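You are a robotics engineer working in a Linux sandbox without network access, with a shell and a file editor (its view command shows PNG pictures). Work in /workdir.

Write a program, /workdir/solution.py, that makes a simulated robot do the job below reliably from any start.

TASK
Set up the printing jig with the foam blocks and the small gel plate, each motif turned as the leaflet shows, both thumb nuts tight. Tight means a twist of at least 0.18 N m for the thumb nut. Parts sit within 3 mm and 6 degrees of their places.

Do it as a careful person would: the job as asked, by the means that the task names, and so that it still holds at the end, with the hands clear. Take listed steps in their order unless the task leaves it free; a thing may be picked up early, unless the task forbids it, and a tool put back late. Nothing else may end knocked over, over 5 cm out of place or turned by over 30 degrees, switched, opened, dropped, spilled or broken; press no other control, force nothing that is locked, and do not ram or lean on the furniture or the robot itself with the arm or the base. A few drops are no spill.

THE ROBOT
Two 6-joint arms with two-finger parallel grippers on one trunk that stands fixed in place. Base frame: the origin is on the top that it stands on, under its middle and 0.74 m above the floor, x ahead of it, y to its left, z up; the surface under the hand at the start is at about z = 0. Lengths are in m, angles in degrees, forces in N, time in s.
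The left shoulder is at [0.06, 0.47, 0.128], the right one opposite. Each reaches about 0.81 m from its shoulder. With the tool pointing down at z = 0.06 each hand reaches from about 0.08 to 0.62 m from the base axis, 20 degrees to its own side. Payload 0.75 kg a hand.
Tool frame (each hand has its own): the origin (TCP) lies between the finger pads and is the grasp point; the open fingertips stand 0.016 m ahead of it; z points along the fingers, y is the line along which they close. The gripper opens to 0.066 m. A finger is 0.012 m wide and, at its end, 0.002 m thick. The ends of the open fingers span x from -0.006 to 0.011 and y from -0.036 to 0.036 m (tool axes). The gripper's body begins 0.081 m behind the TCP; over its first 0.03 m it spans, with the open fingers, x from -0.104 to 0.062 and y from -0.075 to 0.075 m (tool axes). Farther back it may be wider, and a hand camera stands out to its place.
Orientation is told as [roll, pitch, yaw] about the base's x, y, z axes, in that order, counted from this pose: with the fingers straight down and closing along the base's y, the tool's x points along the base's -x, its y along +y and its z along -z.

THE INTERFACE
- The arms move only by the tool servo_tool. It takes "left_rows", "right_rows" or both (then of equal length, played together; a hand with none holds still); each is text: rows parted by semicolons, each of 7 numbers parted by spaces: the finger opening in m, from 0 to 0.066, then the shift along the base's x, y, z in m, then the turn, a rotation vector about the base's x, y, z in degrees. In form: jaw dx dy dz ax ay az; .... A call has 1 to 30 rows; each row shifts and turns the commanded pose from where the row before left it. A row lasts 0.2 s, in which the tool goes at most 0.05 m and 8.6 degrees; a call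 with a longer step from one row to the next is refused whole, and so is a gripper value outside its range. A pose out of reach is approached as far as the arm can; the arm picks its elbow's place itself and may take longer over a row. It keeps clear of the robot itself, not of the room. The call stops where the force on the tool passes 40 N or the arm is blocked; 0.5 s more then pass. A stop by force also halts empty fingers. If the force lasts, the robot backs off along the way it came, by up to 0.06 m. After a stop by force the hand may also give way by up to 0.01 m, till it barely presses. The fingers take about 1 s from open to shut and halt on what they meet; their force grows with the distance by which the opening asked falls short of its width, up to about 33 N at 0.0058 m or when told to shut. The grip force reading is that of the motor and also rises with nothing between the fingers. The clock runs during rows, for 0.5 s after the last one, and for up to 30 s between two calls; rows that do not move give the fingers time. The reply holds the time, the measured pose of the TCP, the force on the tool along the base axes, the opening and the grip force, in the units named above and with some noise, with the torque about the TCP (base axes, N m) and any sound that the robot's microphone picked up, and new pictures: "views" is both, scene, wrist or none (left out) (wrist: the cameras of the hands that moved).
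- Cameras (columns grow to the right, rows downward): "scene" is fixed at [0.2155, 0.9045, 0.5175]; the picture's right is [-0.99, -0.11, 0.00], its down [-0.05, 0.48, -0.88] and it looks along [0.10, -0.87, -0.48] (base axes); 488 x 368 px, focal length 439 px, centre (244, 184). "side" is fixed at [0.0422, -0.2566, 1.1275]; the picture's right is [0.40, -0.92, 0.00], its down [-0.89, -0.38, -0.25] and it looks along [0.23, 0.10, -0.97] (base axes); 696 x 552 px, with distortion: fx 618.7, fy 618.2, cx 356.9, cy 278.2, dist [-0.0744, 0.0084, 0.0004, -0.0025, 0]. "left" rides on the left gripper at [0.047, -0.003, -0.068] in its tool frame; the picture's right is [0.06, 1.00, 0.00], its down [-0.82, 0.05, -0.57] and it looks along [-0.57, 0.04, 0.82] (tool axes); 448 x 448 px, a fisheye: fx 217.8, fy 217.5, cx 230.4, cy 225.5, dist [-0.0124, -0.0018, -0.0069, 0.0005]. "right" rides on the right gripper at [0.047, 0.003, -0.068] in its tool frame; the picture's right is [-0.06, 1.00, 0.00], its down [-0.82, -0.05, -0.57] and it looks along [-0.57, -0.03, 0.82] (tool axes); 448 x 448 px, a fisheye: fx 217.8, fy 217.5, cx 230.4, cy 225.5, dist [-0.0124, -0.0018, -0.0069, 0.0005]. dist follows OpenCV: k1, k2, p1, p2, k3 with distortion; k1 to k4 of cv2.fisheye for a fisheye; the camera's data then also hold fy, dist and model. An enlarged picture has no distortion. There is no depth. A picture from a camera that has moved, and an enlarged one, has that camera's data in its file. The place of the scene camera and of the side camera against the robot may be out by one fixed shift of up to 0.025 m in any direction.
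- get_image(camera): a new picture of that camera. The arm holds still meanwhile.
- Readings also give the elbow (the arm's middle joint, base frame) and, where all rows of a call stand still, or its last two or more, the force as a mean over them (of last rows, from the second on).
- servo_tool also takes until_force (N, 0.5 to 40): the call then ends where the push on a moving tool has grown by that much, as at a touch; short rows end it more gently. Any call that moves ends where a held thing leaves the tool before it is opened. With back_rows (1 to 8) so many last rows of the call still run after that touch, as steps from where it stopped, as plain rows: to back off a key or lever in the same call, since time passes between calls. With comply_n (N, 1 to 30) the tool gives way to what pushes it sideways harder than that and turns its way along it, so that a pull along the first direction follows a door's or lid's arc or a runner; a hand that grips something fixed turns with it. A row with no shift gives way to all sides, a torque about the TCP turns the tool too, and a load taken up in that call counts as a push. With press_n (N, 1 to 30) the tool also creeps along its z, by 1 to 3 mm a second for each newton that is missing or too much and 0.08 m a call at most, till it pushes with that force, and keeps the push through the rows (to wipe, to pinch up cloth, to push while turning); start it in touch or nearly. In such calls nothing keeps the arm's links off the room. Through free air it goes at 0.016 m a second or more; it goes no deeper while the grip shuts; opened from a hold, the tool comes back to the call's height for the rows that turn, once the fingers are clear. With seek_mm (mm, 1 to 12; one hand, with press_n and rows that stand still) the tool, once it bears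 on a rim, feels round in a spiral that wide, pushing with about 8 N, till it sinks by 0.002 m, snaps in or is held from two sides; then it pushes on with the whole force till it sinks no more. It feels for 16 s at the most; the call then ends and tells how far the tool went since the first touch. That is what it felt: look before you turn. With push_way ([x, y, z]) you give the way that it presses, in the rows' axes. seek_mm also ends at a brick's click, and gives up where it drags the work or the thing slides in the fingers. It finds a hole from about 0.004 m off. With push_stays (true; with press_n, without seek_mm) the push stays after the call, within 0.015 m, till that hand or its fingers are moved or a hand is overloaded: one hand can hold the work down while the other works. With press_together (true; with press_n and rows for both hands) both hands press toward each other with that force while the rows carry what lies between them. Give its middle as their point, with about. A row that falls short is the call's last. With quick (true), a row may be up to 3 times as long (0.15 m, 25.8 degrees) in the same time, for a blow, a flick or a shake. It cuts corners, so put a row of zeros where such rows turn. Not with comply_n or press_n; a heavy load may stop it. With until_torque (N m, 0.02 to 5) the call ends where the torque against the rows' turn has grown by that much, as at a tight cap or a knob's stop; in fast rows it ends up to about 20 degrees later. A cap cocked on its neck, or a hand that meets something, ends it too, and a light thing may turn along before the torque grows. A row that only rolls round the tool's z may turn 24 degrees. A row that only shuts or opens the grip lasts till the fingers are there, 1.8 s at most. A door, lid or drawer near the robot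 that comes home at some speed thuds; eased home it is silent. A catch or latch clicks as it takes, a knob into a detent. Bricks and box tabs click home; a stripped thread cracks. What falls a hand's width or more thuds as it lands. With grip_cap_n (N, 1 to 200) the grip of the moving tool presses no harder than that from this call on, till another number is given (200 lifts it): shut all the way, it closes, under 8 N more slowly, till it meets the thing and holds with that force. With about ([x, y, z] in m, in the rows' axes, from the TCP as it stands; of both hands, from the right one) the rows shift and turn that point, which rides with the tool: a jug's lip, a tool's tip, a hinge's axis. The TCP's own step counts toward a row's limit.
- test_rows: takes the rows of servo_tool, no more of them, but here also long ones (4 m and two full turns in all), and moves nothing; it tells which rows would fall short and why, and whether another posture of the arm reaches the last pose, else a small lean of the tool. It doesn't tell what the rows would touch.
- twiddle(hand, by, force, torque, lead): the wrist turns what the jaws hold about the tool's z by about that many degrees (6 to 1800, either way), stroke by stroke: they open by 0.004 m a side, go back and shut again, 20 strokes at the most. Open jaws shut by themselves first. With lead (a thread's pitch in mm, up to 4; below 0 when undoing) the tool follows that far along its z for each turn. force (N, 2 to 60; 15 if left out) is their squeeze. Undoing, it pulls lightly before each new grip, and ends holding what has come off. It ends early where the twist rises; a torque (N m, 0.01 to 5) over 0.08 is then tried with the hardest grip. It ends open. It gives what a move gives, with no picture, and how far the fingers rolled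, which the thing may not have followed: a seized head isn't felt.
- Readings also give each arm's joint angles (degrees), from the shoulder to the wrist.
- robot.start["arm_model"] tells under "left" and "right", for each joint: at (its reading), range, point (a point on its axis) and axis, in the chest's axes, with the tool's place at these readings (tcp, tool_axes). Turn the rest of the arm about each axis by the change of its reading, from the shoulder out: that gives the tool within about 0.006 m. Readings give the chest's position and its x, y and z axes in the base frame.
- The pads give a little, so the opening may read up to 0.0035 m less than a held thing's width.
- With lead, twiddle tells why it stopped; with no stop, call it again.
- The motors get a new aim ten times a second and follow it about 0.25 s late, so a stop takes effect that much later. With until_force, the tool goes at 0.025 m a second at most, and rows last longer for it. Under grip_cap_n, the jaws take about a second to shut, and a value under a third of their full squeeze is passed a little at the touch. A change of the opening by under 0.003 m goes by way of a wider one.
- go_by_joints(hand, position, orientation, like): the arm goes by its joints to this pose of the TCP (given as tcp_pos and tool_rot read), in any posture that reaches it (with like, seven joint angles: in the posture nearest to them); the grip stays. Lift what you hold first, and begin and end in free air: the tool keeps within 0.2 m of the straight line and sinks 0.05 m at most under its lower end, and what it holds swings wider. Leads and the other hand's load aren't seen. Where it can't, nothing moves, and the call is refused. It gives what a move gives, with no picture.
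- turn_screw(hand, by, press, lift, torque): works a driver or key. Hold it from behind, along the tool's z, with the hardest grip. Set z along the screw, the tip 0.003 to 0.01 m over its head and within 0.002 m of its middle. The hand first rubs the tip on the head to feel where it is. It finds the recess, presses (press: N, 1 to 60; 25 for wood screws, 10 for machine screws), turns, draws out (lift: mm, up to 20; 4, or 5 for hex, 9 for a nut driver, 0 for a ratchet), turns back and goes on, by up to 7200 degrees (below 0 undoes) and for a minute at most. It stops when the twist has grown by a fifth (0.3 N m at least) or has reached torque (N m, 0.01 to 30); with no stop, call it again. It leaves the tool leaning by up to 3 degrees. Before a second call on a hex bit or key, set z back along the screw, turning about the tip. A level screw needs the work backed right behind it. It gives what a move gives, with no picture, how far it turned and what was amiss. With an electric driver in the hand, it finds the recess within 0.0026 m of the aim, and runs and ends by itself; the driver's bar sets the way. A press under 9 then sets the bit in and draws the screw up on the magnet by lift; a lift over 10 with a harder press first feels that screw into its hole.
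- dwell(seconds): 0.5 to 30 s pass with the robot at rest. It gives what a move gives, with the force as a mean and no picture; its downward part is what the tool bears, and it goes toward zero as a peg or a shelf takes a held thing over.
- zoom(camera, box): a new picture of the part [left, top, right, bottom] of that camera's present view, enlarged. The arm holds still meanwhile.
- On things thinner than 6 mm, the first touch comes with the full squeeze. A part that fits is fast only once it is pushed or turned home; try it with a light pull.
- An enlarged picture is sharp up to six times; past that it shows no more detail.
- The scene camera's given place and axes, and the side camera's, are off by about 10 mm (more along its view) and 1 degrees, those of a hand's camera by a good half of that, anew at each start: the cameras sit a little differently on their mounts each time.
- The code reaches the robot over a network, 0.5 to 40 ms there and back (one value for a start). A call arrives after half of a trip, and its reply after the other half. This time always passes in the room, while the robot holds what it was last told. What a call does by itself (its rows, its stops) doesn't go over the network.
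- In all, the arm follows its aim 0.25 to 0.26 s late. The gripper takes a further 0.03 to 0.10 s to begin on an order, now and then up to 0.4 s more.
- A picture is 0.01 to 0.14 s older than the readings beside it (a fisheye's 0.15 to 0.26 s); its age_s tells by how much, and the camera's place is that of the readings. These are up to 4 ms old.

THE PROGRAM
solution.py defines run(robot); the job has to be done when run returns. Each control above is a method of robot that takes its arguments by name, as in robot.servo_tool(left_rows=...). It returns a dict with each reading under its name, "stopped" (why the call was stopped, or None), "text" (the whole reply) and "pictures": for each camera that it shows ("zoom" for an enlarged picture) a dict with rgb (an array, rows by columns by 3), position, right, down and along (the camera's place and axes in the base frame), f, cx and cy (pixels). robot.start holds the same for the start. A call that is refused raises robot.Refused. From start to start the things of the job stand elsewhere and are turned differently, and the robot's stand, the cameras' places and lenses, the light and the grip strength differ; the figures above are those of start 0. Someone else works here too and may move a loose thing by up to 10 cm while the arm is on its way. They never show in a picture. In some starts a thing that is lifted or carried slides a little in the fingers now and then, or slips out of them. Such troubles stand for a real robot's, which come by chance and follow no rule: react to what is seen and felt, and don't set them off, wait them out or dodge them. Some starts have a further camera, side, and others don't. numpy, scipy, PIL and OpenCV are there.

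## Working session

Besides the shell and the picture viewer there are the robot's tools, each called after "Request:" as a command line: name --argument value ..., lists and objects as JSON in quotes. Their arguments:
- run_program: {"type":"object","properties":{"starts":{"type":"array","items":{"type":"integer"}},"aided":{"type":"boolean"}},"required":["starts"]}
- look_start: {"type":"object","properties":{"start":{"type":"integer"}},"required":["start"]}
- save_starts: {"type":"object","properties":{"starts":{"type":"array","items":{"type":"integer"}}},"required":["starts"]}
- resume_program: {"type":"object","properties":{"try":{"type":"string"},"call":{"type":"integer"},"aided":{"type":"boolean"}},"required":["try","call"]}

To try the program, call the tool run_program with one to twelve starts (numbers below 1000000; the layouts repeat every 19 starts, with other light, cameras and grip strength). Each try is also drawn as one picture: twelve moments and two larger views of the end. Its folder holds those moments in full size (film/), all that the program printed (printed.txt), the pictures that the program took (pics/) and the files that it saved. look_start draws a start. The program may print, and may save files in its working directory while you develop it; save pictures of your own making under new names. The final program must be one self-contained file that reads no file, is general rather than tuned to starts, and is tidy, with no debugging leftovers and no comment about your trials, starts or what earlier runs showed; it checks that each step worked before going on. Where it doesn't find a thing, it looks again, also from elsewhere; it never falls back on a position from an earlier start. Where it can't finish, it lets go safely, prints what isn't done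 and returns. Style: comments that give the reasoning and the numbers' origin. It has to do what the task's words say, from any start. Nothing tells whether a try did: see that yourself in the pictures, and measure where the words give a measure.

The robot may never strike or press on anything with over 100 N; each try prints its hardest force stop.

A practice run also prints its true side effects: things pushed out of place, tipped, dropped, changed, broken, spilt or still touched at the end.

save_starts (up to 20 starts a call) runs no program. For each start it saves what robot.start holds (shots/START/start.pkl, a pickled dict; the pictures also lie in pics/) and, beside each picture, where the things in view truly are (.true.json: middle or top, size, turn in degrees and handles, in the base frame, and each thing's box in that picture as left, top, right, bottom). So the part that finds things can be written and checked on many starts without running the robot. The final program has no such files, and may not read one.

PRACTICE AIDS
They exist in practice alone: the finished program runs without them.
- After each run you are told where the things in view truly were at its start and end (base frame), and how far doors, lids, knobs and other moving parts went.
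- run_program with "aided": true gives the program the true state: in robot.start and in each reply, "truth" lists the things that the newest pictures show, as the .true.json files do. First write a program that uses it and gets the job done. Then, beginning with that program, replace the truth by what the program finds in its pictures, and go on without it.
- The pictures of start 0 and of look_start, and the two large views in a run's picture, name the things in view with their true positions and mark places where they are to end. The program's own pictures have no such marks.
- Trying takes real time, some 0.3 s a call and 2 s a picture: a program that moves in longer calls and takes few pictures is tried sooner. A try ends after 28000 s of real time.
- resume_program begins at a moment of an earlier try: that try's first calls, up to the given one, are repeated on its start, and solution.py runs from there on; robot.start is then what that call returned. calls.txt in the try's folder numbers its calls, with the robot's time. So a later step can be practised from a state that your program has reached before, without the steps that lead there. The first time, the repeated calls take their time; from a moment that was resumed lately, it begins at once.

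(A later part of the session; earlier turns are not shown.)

```bash
cd /workdir; cat src/10_geom* src/15_setback* src/20_shapes* src/40_arm*
```

```text
import copy
from contextlib import suppress
from itertools import islice

import cv2
import numpy as np
from scipy.optimize import least_squares
from scipy.spatial.transform import Rotation

MM = 1e-3
DEG = np.pi / 180
UP = np.array([0.0, 0.0, 1.0])


# ---------------------------------------------------------------- rigid motions

def pose(R=None, p=(0, 0, 0)):
    T = np.eye(4)
    if R is not None:
        T[:3, :3] = R
    T[:3, 3] = p
    return T


def shift(x=0.0, y=0.0, z=0.0):
    return pose(None, (x, y, z))


def raised(T, height):
    return shift(z=height) @ T


def rx(a):
    c, s = np.cos(a), np.sin(a)
    return np.array([[1, 0, 0], [0, c, -s], [0, s, c]])


def ry(a):
    c, s = np.cos(a), np.sin(a)
    return np.array([[c, 0, s], [0, 1, 0], [-s, 0, c]])


def rz(a):
    c, s = np.cos(a), np.sin(a)
    return np.array([[c, -s, 0], [s, c, 0], [0, 0, 1]])


def inv(T):
    R = T[:3, :3].T
    return pose(R, -R @ T[:3, 3])


def apply(T, P):
    return np.asarray(P) @ T[:3, :3].T + T[:3, 3]


def rotvec(R):
    return Rotation.from_matrix(R).as_rotvec()


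def twist(x):
    """The motion with rotation vector x[:3] and shift x[3:]."""
    return pose(cv2.Rodrigues(np.asarray(x[:3], float))[0], x[3:6])


def untwist(T):
    return np.r_[rotvec(T[:3, :3]), T[:3, 3]]


def blend(A, B, s):
    """The pose at share s of the straight way from A to B."""
    return A @ twist(s * untwist(inv(A) @ B))


def yaw_of(T):
    return np.arctan2(T[1, 0], T[0, 0])


def tilt_of(T):
    return np.arccos(np.clip(T[2, 2], -1, 1))


def flat(x, y, z, yaw):
    return pose(rz(yaw), (x, y, z))


def wrap(a, period=2 * np.pi):
    return (a + period / 2) % period - period / 2


def unit(v):
    return v / (np.linalg.norm(v, axis=-1, keepdims=True) + 1e-12)



class Setback(Exception):
    """A step didn't work out; the caller looks again and tries anew."""

# ---------------------------------------------------------------- the parts
# Sizes are in mm, measured once from close pictures of the parts. Each part's frame has z up.
# The jig's has its origin in the middle of its top face, x to the small pocket, y to the studs.

def rectangle(x0, x1, y0, y1):
    return [(x0, y0), (x1, y0), (x1, y1), (x0, y1)]


def circle(x, y, r, n=24):
    return [(x + r * np.cos(a), y + r * np.sin(a)) for a in np.arange(n) * 2 * np.pi / n]


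def mirrored(half):
    """A whole outline from its right half, which runs upward and begins and ends on x = 0."""
    return half + [(-x, y) for x, y in half[-2:0:-1]]


def turned(outline):
    """An outline turned a quarter turn clockwise."""
    return [(y, -x) for x, y in outline]


class Prism:
    """An upright prism, or a hole of that form, as the edges that a camera would see of it.

    Without creases only its silhouette counts; radius is the rounding of its edges. cue names a
    quality of colour (see View.cue) that is greater inside the outline, or outside it if reverse."""

    def __init__(self, corners, bottom, top, step, cue=None, reverse=False, hole=False, creases=False,
                 foot=True, uprights=False, radius=0.0):
        self.corners = np.array(corners, float) * MM
        self.cue, self.sense = cue, -1 if reverse else 1
        self.bottom, self.top, self.radius = bottom * MM, top * MM, radius * MM
        self.hole, self.creases, self.foot, self.uprights = hole, creases, foot, uprights
        sides = np.roll(self.corners, -1, 0) - self.corners
        counts = np.maximum(1, np.round(np.linalg.norm(sides, axis=1) / (step * MM))).astype(int)
        self.side = np.repeat(np.arange(len(sides)), counts)
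        share = np.concatenate([(np.arange(n) + 0.5) / n for n in counts])
        self.xy = self.corners[self.side] + share[:, None] * sides[self.side]
        self.along = np.c_[unit(sides), np.zeros(len(sides))]
        self.normal = np.cross(self.along, UP) * (-1 if hole else 1)
        n = max(2, round((top - bottom) / step))
        self.levels = self.bottom + (self.top - self.bottom) * (np.arange(n) + 0.5) / n

    def moved(self, by):
        new = copy.copy(self)
        new.corners, new.xy = self.corners + by[:2], self.xy + by[:2]
        new.bottom, new.top, new.levels = self.bottom + by[2], self.top + by[2], self.levels + by[2]
        return new

    def edges(self, eye):
        """Points on the edges seen from eye, the edges' directions, and directions out of the outline."""
        facing = ((eye[:2] - self.corners) * self.normal[:, :2]).sum(1) > 0
        rows = []
        for z, way, cap_seen in ((self.top, 1, eye[2] > self.top), (self.bottom, -1, eye[2] < self.bottom)):
            use = ((facing | cap_seen) if self.creases else (facing != cap_seen))[self.side]
            P = np.c_[self.xy, np.full(len(self.xy), z)]
            if way < 0:
                use &= self.foot
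                if self.hole:  # the floor's edge shows only through the opening
                    at_rim = P + (eye - P) * (self.top - z) / max(eye[2] - z, MM)
                    use &= ((at_rim[:, :2] > self.corners.min(0)) & (at_rim[:, :2] < self.corners.max(0))).all(1)
            rows.append(np.c_[P, self.along[self.side], self.normal[self.side] + way * UP][use])
        if self.uprights:
            for i in np.flatnonzero(facing != np.roll(facing, 1)):
                out = self.normal[i] + self.normal[i - 1]
                rows.append([np.r_[self.corners[i], z, UP, out] for z in self.levels])
        P, D, out = np.split(np.vstack(rows), 3, axis=1)
        if self.radius:
            across = unit(np.cross(D, eye - P))
            P = P + self.radius * (across * np.sign((across * out).sum(1, keepdims=True)) - out)
        return P, D, out * (-1 if self.hole else 1)


class Shape:
    """A part: prisms for its edges, and boxes (x0, x1, y0, y1, z0, z1) for its bulk."""

    def __init__(self, prisms, boxes, clear=False):
        self.prisms, self.cues, self.clear = prisms, [(p.cue, p.sense) for p in prisms], clear
        self.boxes = np.array(boxes, float).reshape(-1, 3, 2) * MM
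        self.low, self.high = self.boxes[:, :, 0].min(0), self.boxes[:, :, 1].max(0)

    def joined(self, other, at):
        return Shape(self.prisms + [p.moved(at) for p in other.prisms],
                     np.vstack([self.boxes, other.boxes + at[:, None]]) / MM)

    def edges(self, eye):
        """As Prism.edges, for all that the part doesn't hide itself, with each point's prism."""
        found = [p.edges(eye) for p in self.prisms]
        P, D, out = (np.vstack(a) for a in zip(*found))
        owner = np.repeat(np.arange(len(found)), [len(f[0]) for f in found])
        keep = self.clear | ~self.hides(P, eye, -1.2 * MM)
        return P[keep], D[keep], out[keep], owner[keep]

    def hides(self, P, eye, grown):
        """Which of the points this part, grown by so much, hides from eye (all in its frame)."""
        ray = (eye - P)[:, None]
        ray = np.where(np.abs(ray) < 1e-9, 1e-9, ray)
        a = (self.boxes[:, :, 0] - grown - P[:, None]) / ray
        b = (self.boxes[:, :, 1] + grown - P[:, None]) / ray
        enter, leave = np.minimum(a, b).max(2), np.maximum(a, b).min(2)
        return ((enter < leave) & (leave > 0) & (enter < 1)).any(1)

    def distance(self, P):
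        """Distance of points (in its frame) from the part; negative inside it."""
        d = np.maximum(self.boxes[:, :, 0] - P[:, None], P[:, None] - self.boxes[:, :, 1])
        return (np.linalg.norm(np.maximum(d, 0), axis=2) + np.minimum(d.max(2), 0)).min(1)

    def points(self, step=12 * MM):
        """A grid of points over the part's boxes."""
        return np.vstack([grid(box, step) for box in self.boxes])


def grid(box, step):
    axes = [np.linspace(a, b, int(np.ceil((b - a) / step)) + 1) for a, b in box]
    return np.stack(np.meshgrid(*axes), -1).reshape(-1, 3)


BOARD_Z = 6 * MM             # the work board's top over the table
JIG_Z = BOARD_Z + 22 * MM    # the jig's top
BIG = (-94.8, 1.75, -71.35, 49.4)
SMALL = (30.15, 86.85, -71.35, 49.4)
STUDS = ((-80, 72), (80, 72))
STUD_TOP = 16 * MM
PLATE = 8 * MM               # the frame's thickness

JIG = Shape(
    [Prism(rectangle(-110, 110, -91, 91), -15, 0, 6, creases=True)]
    + [Prism(rectangle(*p), -9, 0, 4, hole=True, creases=True) for p in (BIG, SMALL)],
    [(-110, 110, -91, 91, -22, -9), (-110, 110, -91, BIG[2], -9, 0), (-110, 110, BIG[3], 91, -9, 0),
     (-110, BIG[0], -91, 91, -9, 0), (BIG[1], SMALL[0], -91, 91, -9, 0), (SMALL[1], 110, -91, 91, -9, 0)]
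    + [(x - 3, x + 3, y - 3, y + 3, 0, 16) for x, y in STUDS])
JIG_OUTLINE = Shape([Prism(rectangle(-110, 110, -91, 91), -15, 0, 6, 'wood')], [(-110, 110, -91, 91, -15, 0)])

# The frame's origin is in the middle of its plate's top face; its windows are 2 mm wider than the pockets.
WINDOWS = ((-97.0, 3.6, -73.5, 51.4), (28.0, 88.9, -73.5, 51.4))
FRAME_BOXES = [(-110, 110, -91, -73.5, -8, 0), (-110, 110, 51.4, 91, -8, 0), (-110, -97, -91, 91, -8, 0),
               (3.6, 28, -91, 91, -8, 0), (88.9, 110, -91, 91, -8, 0), (-35, 35, 63, 77, 0, 18)]
FRAME = Shape(
    [Prism(rectangle(-110, 110, -91, 91), -8, 0, 5, creases=True),
     Prism(rectangle(-35, 35, 63, 77), 0, 18, 4, 'frame', reverse=True, radius=0.5)]
    + [Prism(rectangle(*w), -8, 0, 5, hole=True, creases=True) for w in WINDOWS]
    + [Prism(circle(x, y, 3.55, 10), -8, 0, 4, hole=True, creases=True, foot=False) for x, y in STUDS], FRAME_BOXES)
FRAME_OUTLINE = Shape(
    [Prism(rectangle(-110, 110, -91, 91), -8, 0, 6, 'frame')]
    + [Prism(rectangle(*w), -8, 0, 6, 'frame', reverse=True, hole=True) for w in WINDOWS], FRAME_BOXES)

# The motifs, upright as on the leaflet: black on house and boat, else white.
# A block's origin is in the middle of its coloured sheet.
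MOTIFS = {
    'heart': [mirrored([(0, -14.3), (12.8, 0.4), (14.0, 2.6), (14.3, 4.9), (13.2, 9.0), (11.4, 10.7), (9.5, 11.9),
                        (6.8, 12.2), (4.1, 11.5), (1.2, 9.1), (0, 6.9)])],
    'tree': [mirrored([(0, -15.1), (3.1, -15.1), (3.1, -9.1), (14.1, -9.1), (5.2, 2.0), (9.2, 2.0), (0, 15.2)])],
    'house': [mirrored([(0, -4.1), (2.7, -4.1), (2.7, -14.2), (10.3, -14.2), (10.3, 1.1), (15.2, 1.1), (0, 15.2)])],
    'fish': [turned(mirrored([(0, -15.2), (9.1, -15.2), (2.6, -7.1), (6.9, -2.3), (8.1, 0.7), (8.6, 4.9), (8.0, 7.7),
                              (6.5, 10.9), (4.1, 13.6), (0, 16.1)]))],
    'moon': [turned(mirrored([(0, -12.5), (4.7, -11.7), (8.8, -9.7), (11.6, -6.8), (13.5, -3.8), (14.5, 0), (14.6, 3.9),
                              (13.8, 6.8), (12.0, 10.5), (10.4, 6.3), (8.7, 3.3), (5.1, 0.3), (0, -0.8)]))],
    'boat': [[(-9.2, -13.8), (9.2, -13.8), (15.1, -5.9), (-15.1, -5.9)], [(-8.0, -3.9), (11.0, -3.9), (-8.0, 15.1)]],
}
BLOCKS = {name: Shape([Prism(rectangle(-19.4, 19.4, -19.4, 19.4), -1.8, 0, 2.5, name)]
                      + [Prism(m, 0, 2, 2.5, 'dark', reverse=name not in ('house', 'boat')) for m in motif],
                      [(-20, 20, -20, 20, -20, 0)])
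          for name, motif in MOTIFS.items()}

# The bar's origin is in the middle of its top; the gel plate's is on its green carrier, under the clear gel.
BAR = Shape([Prism(rectangle(-7.55, 7.55, -59, 59), -20, 0, 2.5, 'soot', uprights=True, radius=1.5)],
            [(-8, 8, -59, 59, -20, 0)])
GEL = Shape([Prism(rectangle(-27.7, 27.7, -60, 60), -13, 0, 3, 'gel', uprights=True, radius=1.4),
             Prism(rectangle(-27.1, 27.1, -60.2, 60.2), 0, 8.4, 3, foot=False, radius=4.6)],
            [(-28, 28, -60, 60, -13, 8.5)], clear=True)

# The nut's origin is in the middle of its knob's top; the brass collar is below the knob.
NUTS = ('nut', 'other nut')
NUT = Shape([Prism(circle(0, 0, 12.6), -10, 0, 2.5, 'soot', uprights=True),
             Prism(circle(0, 0, 3.2, 12), -16, 0, 2.5, hole=True, creases=True, foot=False),
             Prism(circle(0, 0, 6.5, 16), -16, -10, 2.5, 'brass', uprights=True)],
            [(-12, 12, -7, 7, -10, 0), (-7, 7, -12, 12, -10, 0), (-10, 10, -10, 10, -10, 0), (-5, 5, -5, 5, -16, -10)])

# The part of a stud that stands out of the frame, seen from the origin of its seated nut.
STUD = Shape([Prism(circle(0, 0, 3, 20), -16, -8, 1, 'frame', reverse=True, foot=False, uprights=True, radius=0.8)],
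             [(-2, 2, -2, 2, -16, -8)])


# ---------------------------------------------------------------- the arms
# Link lengths and joint ranges are those of robot.start['arm_model']. Angles are counted as the right arm reads them.

SHOULDER = {'left': np.array([0.06, 0.47, 0.128]), 'right': np.array([0.06, -0.47, 0.128])}
UPPER_ARM, FOREARM, HAND = np.array([0.0596, 0, 0.3]), 0.3, 0.2
LOWEST = np.array([-173, -102, 15, -173, 3, -173]) * DEG  # just short of the stops, and of a straight elbow or wrist
HIGHEST = np.array([173, 68, 176, 173, 124.5, 173]) * DEG
SPARE = np.array([3, 3, 9, 3, 2.5, 5]) * DEG  # what plans leave of these ranges, for corrections
DOWN = np.diag([-1.0, 1, -1])  # the tool's axes when it points down, at no yaw
OPEN = 0.066
# Where the cameras are meant to sit on the hands.
MOUNT = {'left': twist(np.r_[np.array([-28.09, -26.42, 83.55]) * DEG, np.array([47.04, -2.83, -68.5]) * MM]),
         'right': twist(np.r_[np.array([-26.88, -28.5, 90.13]) * DEG, np.array([47.07, 2.8, -68.45]) * MM])}


def chain(hand, q):
    """The elbow's place and the tool's pose at these joint angles."""
    R = rz(q[0]) @ ry(q[1])
    elbow = SHOULDER[hand] + R @ UPPER_ARM
    R = R @ ry(q[2])
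    wrist = elbow + FOREARM * R[:, 2]
    R = R @ rz(q[3]) @ ry(q[4]) @ rz(q[5])
    return elbow, pose(R, wrist + HAND * R[:, 2])


def tool_at(hand, q):
    return chain(hand, q)[1]


def joints_at(hand, T):
    """The joint angles, elbow up, for a tool pose; for one out of reach the elbow is straight."""
    wrist = T[:3, 3] - HAND * T[:3, 2] - SHOULDER[hand]
    upper = np.linalg.norm(UPPER_ARM)
    kink = np.arctan2(UPPER_ARM[0], UPPER_ARM[2])
    bend = np.arccos(np.clip((wrist @ wrist - upper ** 2 - FOREARM ** 2) / (2 * upper * FOREARM), -1, 1))
    swing = np.arctan2(wrist[1], wrist[0])
    lean = (np.arctan2(np.hypot(wrist[0], wrist[1]), wrist[2])
            - np.arctan2(FOREARM * np.sin(bend), upper + FOREARM * np.cos(bend)))
    M = (rz(swing) @ ry(lean + bend)).T @ T[:3, :3]
    return np.array([swing, lean - kink, bend + kink, np.arctan2(M[1, 2], M[0, 2]),
                     np.arccos(np.clip(M[2, 2], -1, 1)), np.arctan2(M[2, 1], -M[2, 0])])


def sag_and_play(hand, q):
    """By how much each joint hangs beyond its command, and by how much friction makes it trail.

    Both were fitted to the readings of free moves; they grow with the torque of the arm's weight."""
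    def energy(q):
        elbow, T = chain(hand, q)
        return 9.81 * (0.775 * elbow[2] + 0.375 * apply(T, (0, 0, -HAND))[2] + 0.9 * apply(T, (-0.01, 0, -0.12))[2])
    level = energy(q)
    weight = np.array([0] + [(level - energy(q + 1e-5 * e)) / 1e-5 for e in np.eye(6)[1:5]] + [0])
    sag = weight * (0, 0.14, 0, 0.7, 0.5, 0) + (0, 0, 0.53, 0, 0, 0)
    play = np.array([0.28, 0.16 + 0.08 * abs(weight[1]), 0.33, 0.1, 0.08, 0.26])
    return sag * DEG, play * DEG


def way_between(A, B, long_way=False):
    """The way from one tool pose to another, as a function of its share. The TCP goes straight, and the
    tool turns about the vertical, so that a thing that is level in the hand at both ends stays level."""
    x, y, z, w = Rotation.from_matrix(B[:3, :3] @ A[:3, :3].T).as_quat()
    turn = wrap(2 * np.arctan2(z, w))
    if long_way:
        turn -= np.copysign(2 * np.pi, turn)
    lean = np.r_[rotvec(rz(-turn) @ B[:3, :3] @ A[:3, :3].T), 0, 0, 0]

    def at(s):
        return pose(rz(s * turn) @ twist(s * lean)[:3, :3] @ A[:3, :3], A[:3, 3] + s * (B[:3, 3] - A[:3, 3]))
    return at, np.linalg.norm(B[:3, 3] - A[:3, 3]), np.hypot(turn, np.linalg.norm(lean))


def told_eye(picture):
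    """The camera's pose as the readings have it; this dates the arm's pose to the picture."""
    axes = np.array([picture['right'], picture['down'], picture['along']]).T
    return pose(Rotation.from_matrix(axes).as_matrix(), picture['position'])


class Arm:
    """One arm with its camera. Poses are true ones: the joints' and the camera's errors are taken out."""

    def __init__(self, robot, hand):
        self.robot, self.hand = robot, hand
        self.offsets, self.mount, self.white = np.zeros(6), MOUNT[hand], np.ones(3)
        self.note(robot.start)
        self.told_mount = inv(self.tool) @ told_eye(robot.start['pictures'][hand])
        # Rows are steps of a commanded pose that is never told; it is estimated, and corrected after each free move.
        self.command, self.unsure = self.standstill(), True
        self.jaw = float(np.clip(self.width, 0, OPEN))
        self.roll_torques = [0.09] * 3  # readings while turning nuts, begun with the wrist's usual friction

    def note(self, reply):
        R = Rotation.from_euler('xyz', reply[self.hand + '_tool_rot'], degrees=True).as_matrix() @ DOWN
        self.q = joints_at(self.hand, pose(R, reply[self.hand + '_tcp_pos']))
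        self.width = reply[self.hand + '_grip_width']
        self.roll_torque = -R[:, 2] @ reply[self.hand + '_moment']  # with which the hand twists what it holds
        return reply

    @property
    def tool(self):
        return tool_at(self.hand, self.q + self.offsets)

    def reaches(self, T):
        q = joints_at(self.hand, T) - self.offsets
        return bool((q > LOWEST + SPARE).all() and (q < HIGHEST - SPARE).all())

    def over(self, T, height):
        """The pose that far over T, or as near to that as the arm reaches."""
        return next((P for P in (raised(T, h) for h in np.linspace(height, 0, 9)) if self.reaches(P)), T)

    def way(self, A, B, pace=30 * MM):
        """Poses, one a row, that ease from A to B within the joints' ranges; None if there are none."""
        for long_way in (False, True):
            at, length, angle = way_between(A, B, long_way)
            # A row may turn 8.6 degrees; the eased middle is a quarter faster than the mean.
            rows = int(np.ceil(1.25 * max(length / pace, angle / (7.8 * DEG))))
            speed = np.minimum(np.minimum(np.arange(1, rows + 1), np.arange(rows, 0, -1)), max(1, rows // 5))
            poses = [at(s) for s in np.cumsum(speed) / max(speed.sum(), 1)] or [B]
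            q = np.array([joints_at(self.hand, T) - self.offsets for T in [A] + poses])
            low, high = np.minimum(LOWEST, q[0] - DEG), np.maximum(HIGHEST, q[0] + DEG)
            if (q > low).all() and (q < high).all() and np.abs(np.diff(q, axis=0)).max() < 30 * DEG:
                return poses
        return None

    def vantages(self, point, distance, roll, lean, tilt):
        """Poses in reach whose camera has the point in the clear part of its picture, that far beyond the TCP.

        The tool is rolled, leans sideways, and tilts outward by as near to tilt as it can (all in degrees)."""
        outward = np.arctan2(*(point - SHOULDER[self.hand])[1::-1])
        for angle in sorted(range(-40, 70, 5), key=lambda a: abs(a - tilt)):
            R = rz(outward) @ ry(-angle * DEG) @ rx(lean * DEG) @ DOWN @ rz(roll * DEG)
            T = pose(R, point - R @ (0.015, 0, distance))
            if self.reaches(T) and joints_at(self.hand, T)[2] > 34 * DEG:
                yield T

    def play(self, commands, jaws, **options):
        """Send commanded poses and finger openings as rows."""
        rows = []
        for T, jaw in zip(commands, jaws):
            step = np.r_[T[:3, 3] - self.command[:3, 3], rotvec(T[:3, :3] @ self.command[:3, :3].T) / DEG]
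            parts = int(max(np.linalg.norm(step[:3]) / 0.049, np.linalg.norm(step[3:]) / 8.5)) + 1
            rows += [' '.join(f'{v:.5f}' for v in np.r_[jaw, step / parts])] * parts
            self.command, self.jaw = T, jaw
        for first in range(0, len(rows), 30):
            reply = self.note(self.robot.servo_tool(**{self.hand + '_rows': '; '.join(rows[first:first + 30])}, **options))
            log('rows', self.hand, len(rows), self.command, self.tool, self.width, reply['stopped'])  #DBG
            [say('HEARD', line) for line in reply['text'].splitlines() if 'sound' in line or 'hear' in line]  #DBG
            if reply['stopped']:
                say('STOPPED', reply['stopped'])  #DBG
                self.command, self.unsure = self.standstill(), True  # the robot has moved the command by itself
                raise Setback(reply['stopped'])

    def standstill(self):
        """The command in the middle of each joint's play: under it the arm neither creeps nor pushes."""
        self.side = np.zeros(6)
        return tool_at(self.hand, self.q - sag_and_play(self.hand, self.q)[0])

    def follow(self, poses, jaw=None, free=True, rest=1):
        """Lead the tool through the poses. Each joint's command leads by its play, the way it is to move.

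        free says that the hand touches nothing at the end, so what it misses by is an error of the command."""
        commands, q = [], self.q
        for T in poses:
            before, q = q, joints_at(self.hand, T) - self.offsets
            self.side = np.clip(self.side + (q - before) / (0.1 * DEG), -1, 1)
            sag, play = sag_and_play(self.hand, q)
            commands.append(tool_at(self.hand, q - sag + play * self.side))
        commands += commands[-1:] * rest
        self.play(commands, [self.jaw if jaw is None else jaw] * len(commands))
        if free:
            # Most of a miss is the arm's tremor of about 0.8 mm, which passes; so only a part is taken as error.
            gain = 0.9 if self.unsure else 0.4
            self.command = tool_at(self.hand, joints_at(self.hand, self.command) + gain * (self.q - q))
            self.unsure = False

    def go(self, *stops, pace=30 * MM, **options):
        """Go straight from stop to stop."""
        poses = []
        for A, B in zip((self.tool,) + stops, stops):
            way = self.way(A, B, pace)
            if way is None:
                raise Setback(f'the {self.hand} arm has no way to {np.round(B[:3, 3], 3)}')
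            poses += way
        self.follow(poses, **options)

    def settle(self, T, within, point):
        """Repeat the aim till a point that rides with the tool is that close to its place."""
        for _ in range(3):
            if np.linalg.norm(apply(self.tool, point) - apply(T, point)) < within:
                break
            say('  settle', (apply(self.tool, point) - apply(T, point)) / MM)  #DBG
            self.follow([T])

    def grip(self, jaw, **options):
        self.play([self.standstill()] * 3, [self.jaw, jaw, jaw], **options)

    def view(self, picture):
        view = View(picture, self.tool @ self.mount, self.white)
        for part in both_fingers(FINGER, self.width) + both_fingers(CARRIAGE, self.width):
            view.cover(apply(self.tool, part), 2)
        return view

    def look(self):
        picture = self.picture = self.robot.get_image(camera=self.hand)['pictures'][self.hand]
        q0 = self.q  #DBG
        self.q = joints_at(self.hand, told_eye(picture) @ inv(self.told_mount))
        log('drift', untwist(inv(tool_at(self.hand, q0)) @ tool_at(self.hand, self.q)))  #DBG
        log('picture', self.hand, picture, self.q, self.width, self.offsets, self.mount, self.white)  #DBG
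        return self.view(picture)

    def find_mount(self, picture):
        """Find where the camera sits on the hand, from where the fingers show in its picture."""
        view = View(picture, np.eye(4), self.white)
        found = fit_around(view, Fingers(self.width), inv(MOUNT[self.hand]), spread(1, 1, 6, 6), 8, tries=16)
        self.mount = inv(found.T)
        return found.share
```

```bash
cd /workdir; cat src/30_vision* src/50_parts* src/55_calib*
```

```text
# ---------------------------------------------------------------- seeing

# The parts' colours as chroma (see View): measured against the white board, so that light and cast drop out.
COLOURS = {
    'heart': (.13, -.13, 0), 'tree': (-.12, .16, -.05), 'house': (.16, .08, -.23), 'fish': (-.19, -.03, .22),
    'moon': (-.02, -.12, .15), 'boat': (.24, -.03, -.21), 'wood': (.07, 0, -.07), 'frame': (.18, -.09, -.09),
    'brass': (.14, .04, -.18),
}
GREEN = np.float32([0, 1, 0.14]) / 0.018  # 1 on the gel plate; 0 on the board and on the bluish table

# Corners of one finger in the tool frame, y counted outward from its pad (mm, from the hand's own pictures).
FINGER = np.array([(8.8, 1.7, 13.7), (19, 24.9, -38.4), (8.4, -0.3, 13.2), (-0.9, -0.2, 13.9), (-26.8, 7, -56),
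                   (24.4, 25.8, -44.5), (24.3, 26.3, -57.7), (-18.7, 7.7, -72.5), (20.1, 5, -41.6)]) * MM
CARRIAGE = np.array([(x, y, z) for x in (-24, 25) for y in (14, 75) for z in (-41, -75)]) * MM


def both_fingers(P, opening):
    return [(P + (0, opening / 2, 0)) * (1, side, 1) for side in (-1, 1)]


class Fingers:
    """The three edges of each finger that always stand out against the background, as a shape to be fitted."""
    cues = [('black', 1)]

    def __init__(self, opening):
        rows = []
        for corners, side in zip(both_fingers(FINGER, opening), (-1, 1)):
            for a, b, shares, out in ((0, 1, np.linspace(.04, .85, 20), (0, side, 0)),
                                      (2, 3, np.linspace(.2, .8, 6), (0, -side, 1)),
                                      (3, 4, np.linspace(.04, .9, 20), (0, -side, 0))):
                line = corners[b] - corners[a]
                rows += [np.r_[corners[a] + s * line, unit(line), out] for s in shares]
        self.lines = np.split(np.array(rows), 3, axis=1)

    def edges(self, eye):
        return (*self.lines, np.zeros(len(self.lines[0]), int))


class View:
    """One picture of a hand's camera, whose pose is eye. white is the board's colour in that camera."""

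    def __init__(self, picture, eye, white):
        self.rgb, self.eye = picture['rgb'], eye
        self.focal = np.array([picture['f'], picture.get('fy', picture['f'])])
        self.centre = np.array([picture['cx'], picture['cy']]) - 0.5  # OpenCV counts from the first pixel's middle
        self.fisheye = picture['dist'] if picture.get('model') == 'fisheye' else None
        self.clear = np.zeros(self.rgb.shape[:2], np.uint8)
        self.clear[3:-3, 3:-3] = 1
        if self.fisheye is not None:  # outside the lens's circle it is black, and the gripper's body fills its foot
            down, across = (np.indices(self.clear.shape).T - self.centre[::-1]).T / self.focal[0]
            self.clear[(np.hypot(across, down) > 1.02) | (down > 0.68)] = 0
        # The square root evens out the contrast of edges between light and shade.
        self.tone = cv2.GaussianBlur(np.sqrt(self.rgb.astype(np.float32) / 255), (0, 0), 0.6)
        balanced = self.tone ** 2 / np.float32(white)
        balanced /= max(np.percentile(balanced.min(2)[self.clear > 0], 90), 0.05)
        self.light = balanced.mean(2)
        self.chroma = (balanced - self.light[..., None]) / (3 * self.light[..., None] + 0.15)
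        self.cues = {}

    def project(self, P):
        """The pixels of points given in the camera's frame."""
        xy, z = P[..., :2], P[..., 2:]
        if self.fisheye is None:
            return self.focal * xy / np.maximum(z, MM) + self.centre
        r = np.linalg.norm(xy, axis=-1, keepdims=True) + 1e-12
        angle = np.minimum(np.arctan2(r, z), 1.45)  # the lens's polynomial holds no farther
        return self.focal * xy / r * angle * np.polyval([*self.fisheye[::-1], 1], angle ** 2) + self.centre

    def pixels(self, P):
        return self.project(apply(inv(self.eye), P))

    @staticmethod
    def sample(image, uv, how=cv2.INTER_CUBIC):
        return cv2.remap(image, np.clip(uv, -9, 9999).astype(np.float32), None, how)

    def shows(self, uv):
        column, row = np.moveaxis(np.clip(np.round(uv), 0, np.array(self.clear.shape[::-1]) - 1).astype(int), -1, 0)
        return self.clear[row, column] > 0

    def cover(self, corners, margin):
        """Leave out the part of the picture that a convex body with these corners takes up."""
        between = np.linspace(corners[:, None], corners[None], 6).reshape(-1, 3)
        hull = cv2.convexHull(np.clip(self.pixels(between), -5000, 5000).round().astype(np.int32))
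        cv2.fillConvexPoly(self.clear, hull, 0)
        cv2.polylines(self.clear, [hull], True, 0, 2 * margin + 1)

    def cue(self, name):
        """A picture that is about 1 greater on a thing of this colour than on the board."""
        if name not in self.cues:
            if name in COLOURS:
                colour = np.float32(COLOURS[name])
                self.cues[name] = self.chroma @ (colour / (colour @ colour))
            elif name == 'gel':
                self.cues[name] = 0.6 * np.minimum(self.chroma @ GREEN, 1)
            elif name == 'soot':  # dark and colourless, unlike wood in a shadow
                self.cues[name] = -np.maximum(self.light / 0.6, np.linalg.norm(self.chroma, axis=2) / 0.16).clip(0, 1.2)
            elif name == 'black':  # blind to edges between things that are both lighter than the gripper
                self.cues[name] = -2 * np.minimum(self.tone.max(2), 0.6)
            else:
                self.cues[name] = -2 * self.tone.mean(2)
        return self.cues[name]

    def edges_near(self, shape, T, reach, others):
        """For each point on the edges that the shape at T would show: how it moves across its edge in the
        picture with a small twist of the shape, and the places and weights of the picture's edges within reach."""
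        to_camera = inv(self.eye) @ T
        P, D, out, owner = shape.edges(inv(to_camera)[:3, 3])
        keep = self.shows(self.project(apply(to_camera, P)))
        for other, place in others:
            if keep.any():
                keep[keep] = ~other.hides(apply(inv(place) @ T, P[keep]), (inv(place) @ self.eye)[:3, 3], MM)
        steps = np.arange(-reach - 1, reach + 1.01, 0.5)
        if not keep.any():
            return np.zeros((0, 6)), np.zeros((0, len(steps) - 4)), np.zeros((0, len(steps) - 4))
        P, D, out, owner = P[keep], D[keep], out[keep], owner[keep]
        uv = self.project(apply(to_camera, P))
        slope = np.stack([self.project(apply(to_camera, P + 1e-5 * e)) - uv for e in np.eye(3)], 2) / 1e-5
        along = unit(np.einsum('nij,nj->ni', slope, D))
        normal = along[:, ::-1] * (-1, 1)
        normal *= np.where(np.einsum('ni,nij,nj->n', normal, slope, out) < 0, -1, 1)[:, None]
        pull = np.einsum('ni,nij->nj', normal, slope)
        line = uv[:, None] + steps[:, None] * normal[:, None]
        profile = sum(self.sample(self.tone, line + k * along[:, None]) for k in (-1.2, 0, 1.2)) / 3
        rise = np.linalg.norm(profile[:, 2:] - profile[:, :-2], axis=2)
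        before, here, after = rise[:, :-2], rise[:, 1:-1], rise[:, 2:]
        places = steps[2:-2] + 0.5 * np.clip(0.5 * (before - after) / (before - 2 * here + after - 1e-9), -1, 1)
        weights = ((here > before) & (here >= after) & (here > 0.012)) * np.minimum(here / 0.06, 1)
        weights *= self.shows(line[:, 2:-2])
        for i, (name, sense) in enumerate(shape.cues):
            mine = owner == i
            if name and mine.any():
                cue = sum(self.sample(self.cue(name), line[mine] + k * along[mine, None], cv2.INTER_LINEAR)
                          for k in (-1.2, 1.2)) / 2
                weights[mine] *= np.clip(sense * (cue[:, :-4] - cue[:, 4:]) / 0.15, 0.03, 1)
        return np.c_[np.cross(P, pull), pull], places, weights


class Fit:
    """A shape's pose, with the number of its edge points in view and the share of them that the picture bears out."""

    def __init__(self, T, seen, share):
        self.T, self.seen, self.share = T, seen, share
        self.merit = seen * (share - 0.4)  # edges that aren't there count against a fit


def spread(tilt, turn, sideways, height):
    """How far a pose may be off (degrees and mm), as standard deviations of a twist."""
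    return np.array([tilt * DEG, tilt * DEG, turn * DEG, sideways * MM, sideways * MM, height * MM])


def fit(view, shape, expected, doubt, width, others=(), start=None):
    """Move a shape from where it is expected till its edges lie on the picture's.

    Each edge point is drawn to the picture's edges within about width pixels; that width then narrows."""
    T = expected if start is None else start
    for width in [width * 0.6 ** k for k in range(9) if width * 0.6 ** k > 0.8] + [0.7, 0.6]:
        J, places, weights = view.edges_near(shape, T, np.ceil(3 * width), others)
        moved, x = untwist(inv(expected) @ T), np.zeros(6)
        noise = max(2 * width, 1.5) ** 2  # neighbouring points err alike, so each counts for less than it seems
        for _ in range(4):
            near = weights * np.exp(-0.5 * ((places - (J @ x)[:, None]) / width) ** 2)
            total = near.sum(1)
            trust = total / (total + 0.15) / noise
            aim = (near * places).sum(1) / (total + 1e-9)
            x = np.linalg.solve(J.T @ (J * trust[:, None]) + np.diag(doubt ** -2.0),
                                J.T @ (trust * aim) - moved / doubt ** 2)
        T = T @ twist(x)
    return Fit(T, len(J), (total / (total + 0.15)).mean() if len(J) else 0.0)


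def fit_around(view, shape, expected, doubt, width, others=(), tries=8):
    """The best of several fits that start scattered by the doubt, as one alone may stick on wrong edges."""
    scatter = np.random.RandomState(0).randn(tries, 6) * doubt * 0.7
    scatter[0] = 0
    return max((fit(view, shape, expected, doubt, width, others, expected @ twist(x)) for x in scatter),
               key=lambda f: f.merit)


def likeness(view, name):
    """A picture that runs from -1 to 1 with how much each pixel looks like a thing of this colour."""
    if name not in COLOURS:  # the dark parts and the gel have little colour
        measure = cv2.blur(view.chroma @ GREEN, (3, 3)) / 0.3 - 1.6 if name == 'gel' else -np.log(view.light / 0.42 + 0.01) / 0.5
        return np.clip(np.minimum(measure, (0.1 - np.linalg.norm(view.chroma, axis=2)) / 0.02), -1, 1)
    colour = np.float32(COLOURS[name])
    along = view.cue(name)
    aside = np.linalg.norm(view.chroma - along[..., None] * colour, axis=2) / np.linalg.norm(colour)
    return np.clip(np.minimum((along - 0.5) / 0.2, (0.4 * along - aside) / 0.12), -1, 1)


def ground_grid(area, z, cell):
    x, y = np.meshgrid(np.arange(area[0], area[1], cell), np.arange(area[2], area[3], cell))
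    return np.stack([x, y, np.full_like(x, z)], -1)


def match(view, evidence, marks, area, z, cell, yaws, count):
    """Flat poses at height z, with scores up to 1, where the evidence, seen from above, agrees with a pattern.

    marks are the pattern's outlines (mm), each with the evidence due in it; later ones cover earlier ones."""
    radius = int(max(np.linalg.norm(outline, axis=1).max() for outline, _ in marks) * MM / cell) + 1
    ground = ground_grid(np.add(area, np.array([-1, 1, -1, 1]) * radius * cell), z, cell)
    above = view.sample((evidence * view.clear).astype(np.float32), view.pixels(ground), cv2.INTER_LINEAR)
    # Seen at a flatter angle than 30 degrees, a thing's sides hide its form.
    above *= np.linalg.norm(ground - view.eye[:3, 3], axis=2) < 2 * (view.eye[2, 3] - z)
    patterns = []
    for yaw in yaws:
        pattern = np.zeros((2 * radius + 1,) * 2, np.float32)
        for outline, due in marks:
            corners = np.array(outline) @ rz(yaw)[:2, :2].T * MM / cell + radius
            cv2.fillPoly(pattern, [np.round(corners * 16).astype(np.int32)], due, shift=4)
        # Both signs weigh the same, so that an even patch scores nothing.
        patterns.append(pattern / 2 / np.where(pattern > 0, pattern[pattern > 0].sum(), -pattern[pattern < 0].sum()))
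    # Only the places with enough of the colour around them are worth turning the pattern on.
    amount = cv2.boxFilter((above > 0).astype(np.float32), -1, (2 * radius,) * 2, normalize=False)
    worth = amount[radius:-radius, radius:-radius] > 0.35 * (patterns[0] > 0).sum()
    found = []
    for left, top, wide, high, _ in cv2.connectedComponentsWithStats(worth.astype(np.uint8))[2][1:]:
        patch = above[top:top + high + 2 * radius, left:left + wide + 2 * radius]
        scores = np.array([cv2.matchTemplate(patch, pattern, cv2.TM_CCORR) for pattern in patterns])
        best, turn = scores.max(0), scores.argmax(0)
        for _ in range(count):
            row, column = np.unravel_index(best.argmax(), best.shape)
            found.append((best[row, column], pose(rz(yaws[turn[row, column]]),
                                                  ground[top + row + radius, left + column + radius])))
            cv2.circle(best, (int(column), int(row)), max(3, radius * 2 // 3), -1, -1)
    return sorted(found, key=lambda f: -f[0])[:count]


# ---------------------------------------------------------------- finding the parts

WORK_AREA = (0.03, 0.64, -0.66, 0.62)  # where on the table the things may lie


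def halo(outline, inner, outer):
    """Marks for match: nothing of the colour in a ring round the outline. The gap is for the sides that show."""
    outline = np.array(outline, float)
    half = np.abs(outline).max(0)
    return [(outline * (1 + outer / half), -1), (outline * (1 + inner / half), 0), (outline, 1)]


def resting(shape, R):
    """The pose of a shape that lies turned by R on the plane z = 0, its middle over the origin."""
    P = shape.points(4 * MM) @ R.T
    return pose(R, -np.r_[(P.min(0) + P.max(0))[:2] / 2, P[:, 2].min()])


class Part:
    """A loose thing. T is its last known pose, or None. It looks the same after a turn by period; postures
    are the ways to lie that a rough look can't tell apart; a fit must be borne out by the share good of its edges."""

    def __init__(self, name, shape, colour, marks, cell, period, postures=(np.eye(3),), good=0.6, outline=None):
        self.name, self.shape, self.colour, self.marks, self.cell = name, shape, colour, marks, cell * MM
        self.period, self.good, self.outline = period * DEG, good, outline
        self.postures = [shift(z=shape.low[2]) @ resting(shape, R) for R in postures]
        self.size = np.linalg.norm(marks[2][0], axis=1).max() * MM
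        self.hull, self.T = shape.points(15 * MM), None
        self.least = 0.4 * len(shape.edges(np.array([0.05, 0.05, 0.2]))[0])

    def turned_like(self, T, model):
        """Of the poses in which the part looks as it does at T, the one that is turned most like model."""
        R = T[:3, :3].T @ model[:3, :3]
        turn = np.arctan2(R[1, 0] - R[0, 1], R[0, 0] + R[1, 1])
        return T @ pose(rz(round(turn / self.period) * self.period if self.period else turn))

    def candidates(self, view, area, ground, count):
        """Flat poses on that ground where the picture has a patch of this part's colour and form."""
        steps = max(1, round(self.period * self.size / (2 * self.cell)))
        found = match(view, likeness(view, self.colour), self.marks, area, ground - self.shape.low[2], self.cell,
                      np.arange(steps) * self.period / steps, count)
        return [T for score, T in found if score > 0.25]

    def refine(self, view, T, doubt, others, tries=3):
        width = np.clip(doubt[3] * view.focal[0] / np.linalg.norm(T[:3, 3] - view.eye[:3, 3]), 1.5, 9)
        return fit_around(view, self.shape, T, doubt, width, others, tries)

    def search(self, view, area, others, grounds=(BOARD_Z,), doubt=spread(5, 4, 4, 4), count=2):
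        """All fits that are to be believed in an area, the best first."""
        fits = []
        for T in [T for ground in grounds for T in self.candidates(view, area, ground, count)]:
            if any(shape is self.shape and np.linalg.norm((T - place)[:2, 3]) < 22 * MM for shape, place in others):
                continue  # that is its twin
            if self.outline:
                T = fit_around(view, self.outline, T, doubt, 8, others, 4).T
            fits.append(max((self.refine(view, T @ posture, spread(2, 1, 2, 3) if self.outline else doubt, others,
                                         3 if len(self.postures) < 5 or posture[2, 2] > 0.9 else 1)
                             for posture in self.postures), key=lambda f: f.merit))
            log('search', self.name, fits[-1].T, fits[-1].seen, fits[-1].share)  #DBG
        return sorted((f for f in fits if f.share > self.good and f.seen > self.least and not self.inside(f.T, others)),
                      key=lambda f: -f.merit)

    def inside(self, T, others):
        """Whether a nut at T would lie within another thing: the end of the bar looks much like one."""
        return self.name in NUTS and any(shape.distance(apply(inv(place) @ T, [(0, 0, -5 * MM)]))[0] < 2 * MM
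                                         for shape, place in others)


def make_parts():
    plate = halo(rectangle(-110, 110, -91, 91), 6, 25)
    windows = [(rectangle(*(np.array(w) + (5, -5, 5, -5))), -1) for w in WINDOWS]
    quarters = [rz(turn * DEG) for turn in (0, 90, 180, 270)]
    # A nut stands on its collar or its top, or lies on its rim, or leans on rim and collar.
    tumbles = [np.eye(3), rx(np.pi)] + [rz(turn * DEG) @ rx(tilt * DEG) for tilt in (90, 45) for turn in range(0, 360, 30)]
    parts = [Part('jig', JIG, 'wood', plate, 6, 180, quarters[::2], 0.62, JIG_OUTLINE),
             Part('frame', FRAME, 'frame', plate + windows, 5, 360, good=0.55, outline=FRAME_OUTLINE),
             Part('bar', BAR, 'dark', halo(rectangle(-8, 8, -59, 59), 12, 24), 2.5, 180),
             Part('gel', GEL, 'gel', halo(rectangle(-28, 28, -60, 60), 9, 22), 3, 180, good=0.5)]
    parts += [Part(name, BLOCKS[name], name, halo(rectangle(-20, 20, -20, 20), 2, 9) + [(m, -1) for m in MOTIFS[name]],
                   1.5, 360, quarters) for name in BLOCKS]
    parts += [Part(name, NUT, 'dark', halo(circle(0, 0, 11), 9, 17), 2, 0, tumbles, 0.65) for name in NUTS]
    return {part.name: part for part in parts}


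def board_colour(view):
    """Seen from above, most of the work area is the white board or the grey table."""
    uv = view.pixels(ground_grid((0.2, 0.47, -0.42, 0.42), BOARD_Z, 0.01))
    colours = view.sample(view.rgb, uv, cv2.INTER_LINEAR)[view.shows(uv)].astype(float) + 1
    return np.median(colours / colours.mean(1, keepdims=True), 0)


def find_board(views):
    """The middle of the board (0.54 by 0.92 m), from the step in brightness at its near and side edges."""
    cell, area, half = 2 * MM, (0.1, 0.46, -0.6, 0.6), 4
    ground = ground_grid(area, BOARD_Z, cell)
    steps, weights = np.zeros((2, 2) + ground.shape[:2])
    for view in views:
        uv = view.pixels(ground)
        light = np.log(view.sample(view.light, uv, cv2.INTER_LINEAR) + 0.05)
        plain = view.shows(uv) & (light > -1.2)
        plain &= np.linalg.norm(view.sample(view.chroma, uv, cv2.INTER_LINEAR), axis=2) < 0.06
        for k, axis in enumerate((1, 0)):
            # Every place counts once, as its closest pictures show it; no part may lie in the step.
            weight = np.all([np.roll(plain, n, axis) for n in (-half, half)], 0) / np.linalg.norm(ground - view.eye[:3, 3], axis=2) ** 4
            steps[k] += weight * np.clip(np.roll(light, -half, axis) - np.roll(light, half, axis), -0.2, 0.2)
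            weights[k] += weight
    steps /= weights + 1
    span, rim = round(0.92 / cell), 3 * half
    near, sides = (np.convolve(s, np.ones(2 * half + 1), 'same')[rim:-rim] for s in (steps[0].sum(0), steps[1].sum(1)))
    return np.array([area[0] + (rim + near[:75].argmax()) * cell + 0.27,
                     area[2] + (rim + (sides[:-span] - sides[span:]).argmax()) * cell + 0.46])


def fixtures(board):
    """What stands fixed, as shapes with poses: the robot's pole and feet; and, placed from the board's middle,
    the walls on the right and behind, the two rails for the frame, and the leaflet on its stand."""
    robot = Shape([], [(-50, 50, -50, 50, 0, 70), (-25, 25, -25, 25, 0, 1100)]
                  + [(60 - r, 60 + r, y - r, y + r, 0, top) for y in (-470, 470) for r, top in ((98, 25), (55, 100))])
    walls = Shape([], [(-900, 400, -800, -600, 0, 900), (277, 400, -800, 900, 0, 900)])
    rails = Shape([], [(-172, 0, y - 6, y + 6, 0, 14) for y in (-144, -358)])
    leaflet = Shape([], [(0, 20, -210, 210, 0, 330)])
    return [(robot, np.eye(4)), (walls, shift(*board)), (rails, shift(*board)),
            (leaflet, shift(*board) @ pose(ry(36 * DEG), (0.052, 0, BOARD_Z)))]


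# ---------------------------------------------------------------- calibration
# The joints' readings are off by a degree or so each, which puts the fingers some degrees and millimetres
# from where they are read. Pictures of the jig from several sides tell those errors.

# Roll, lean and tilt of the tool (degrees) and its distance from the jig: they move every joint of the wrist.
CALIBRATION_VIEWS = ((0, 0, 0, 0.20), (75, 15, 0, 0.16), (150, -5, 10, 0.17), (20, -20, 25, 0.14),
                     (-70, -15, 0, 0.16), (-150, 10, 10, 0.17), (-20, 20, 0, 0.15))


def solve_errors(arms, mounts, sightings, jig):
    """Set the arms' errors from sightings (arm, joint angles, the jig's pose in the camera's frame).

    Returns the jig's pose and each sighting's misfit in mm."""
    def unpack(x):
        errors = {arm: (y[:6] * DEG, twist(np.r_[y[6:9] * DEG, y[9:] * MM]) @ mounts[arm])
                  for arm, y in zip(arms, x[4:].reshape(-1, 12))}
        return flat(jig[0, 3] + x[0] * MM, jig[1, 3] + x[1] * MM, JIG_Z + x[2] * MM, yaw_of(jig) + x[3] * DEG), errors

    def misfits(x):
        place, errors = unpack(x)
        rows = [untwist(inv(place) @ tool_at(arm.hand, q + errors[arm][0]) @ errors[arm][1] @ seen)
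                for arm, q, seen in sightings]
        return np.array(rows) * np.repeat([3 / DEG, 1 / MM], 3)  # a degree counts as 3 mm

    likely = np.r_[50, 50, 0.3, 20, np.tile([0.7, 0.7, 0.7, 2, 2, 2] + [0.3] * 3 + [1.0] * 3, len(arms))]
    x = least_squares(lambda x: np.r_[misfits(x).ravel(), 0.5 * x / likely], np.zeros(len(likely)),
                      loss='soft_l1', f_scale=1.0).x
    place, errors = unpack(x)
    for arm in arms:
        arm.offsets, arm.mount = errors[arm]
    log('calibration', x, misfits(x))  #DBG
    return place, np.linalg.norm(misfits(x), axis=1)
```

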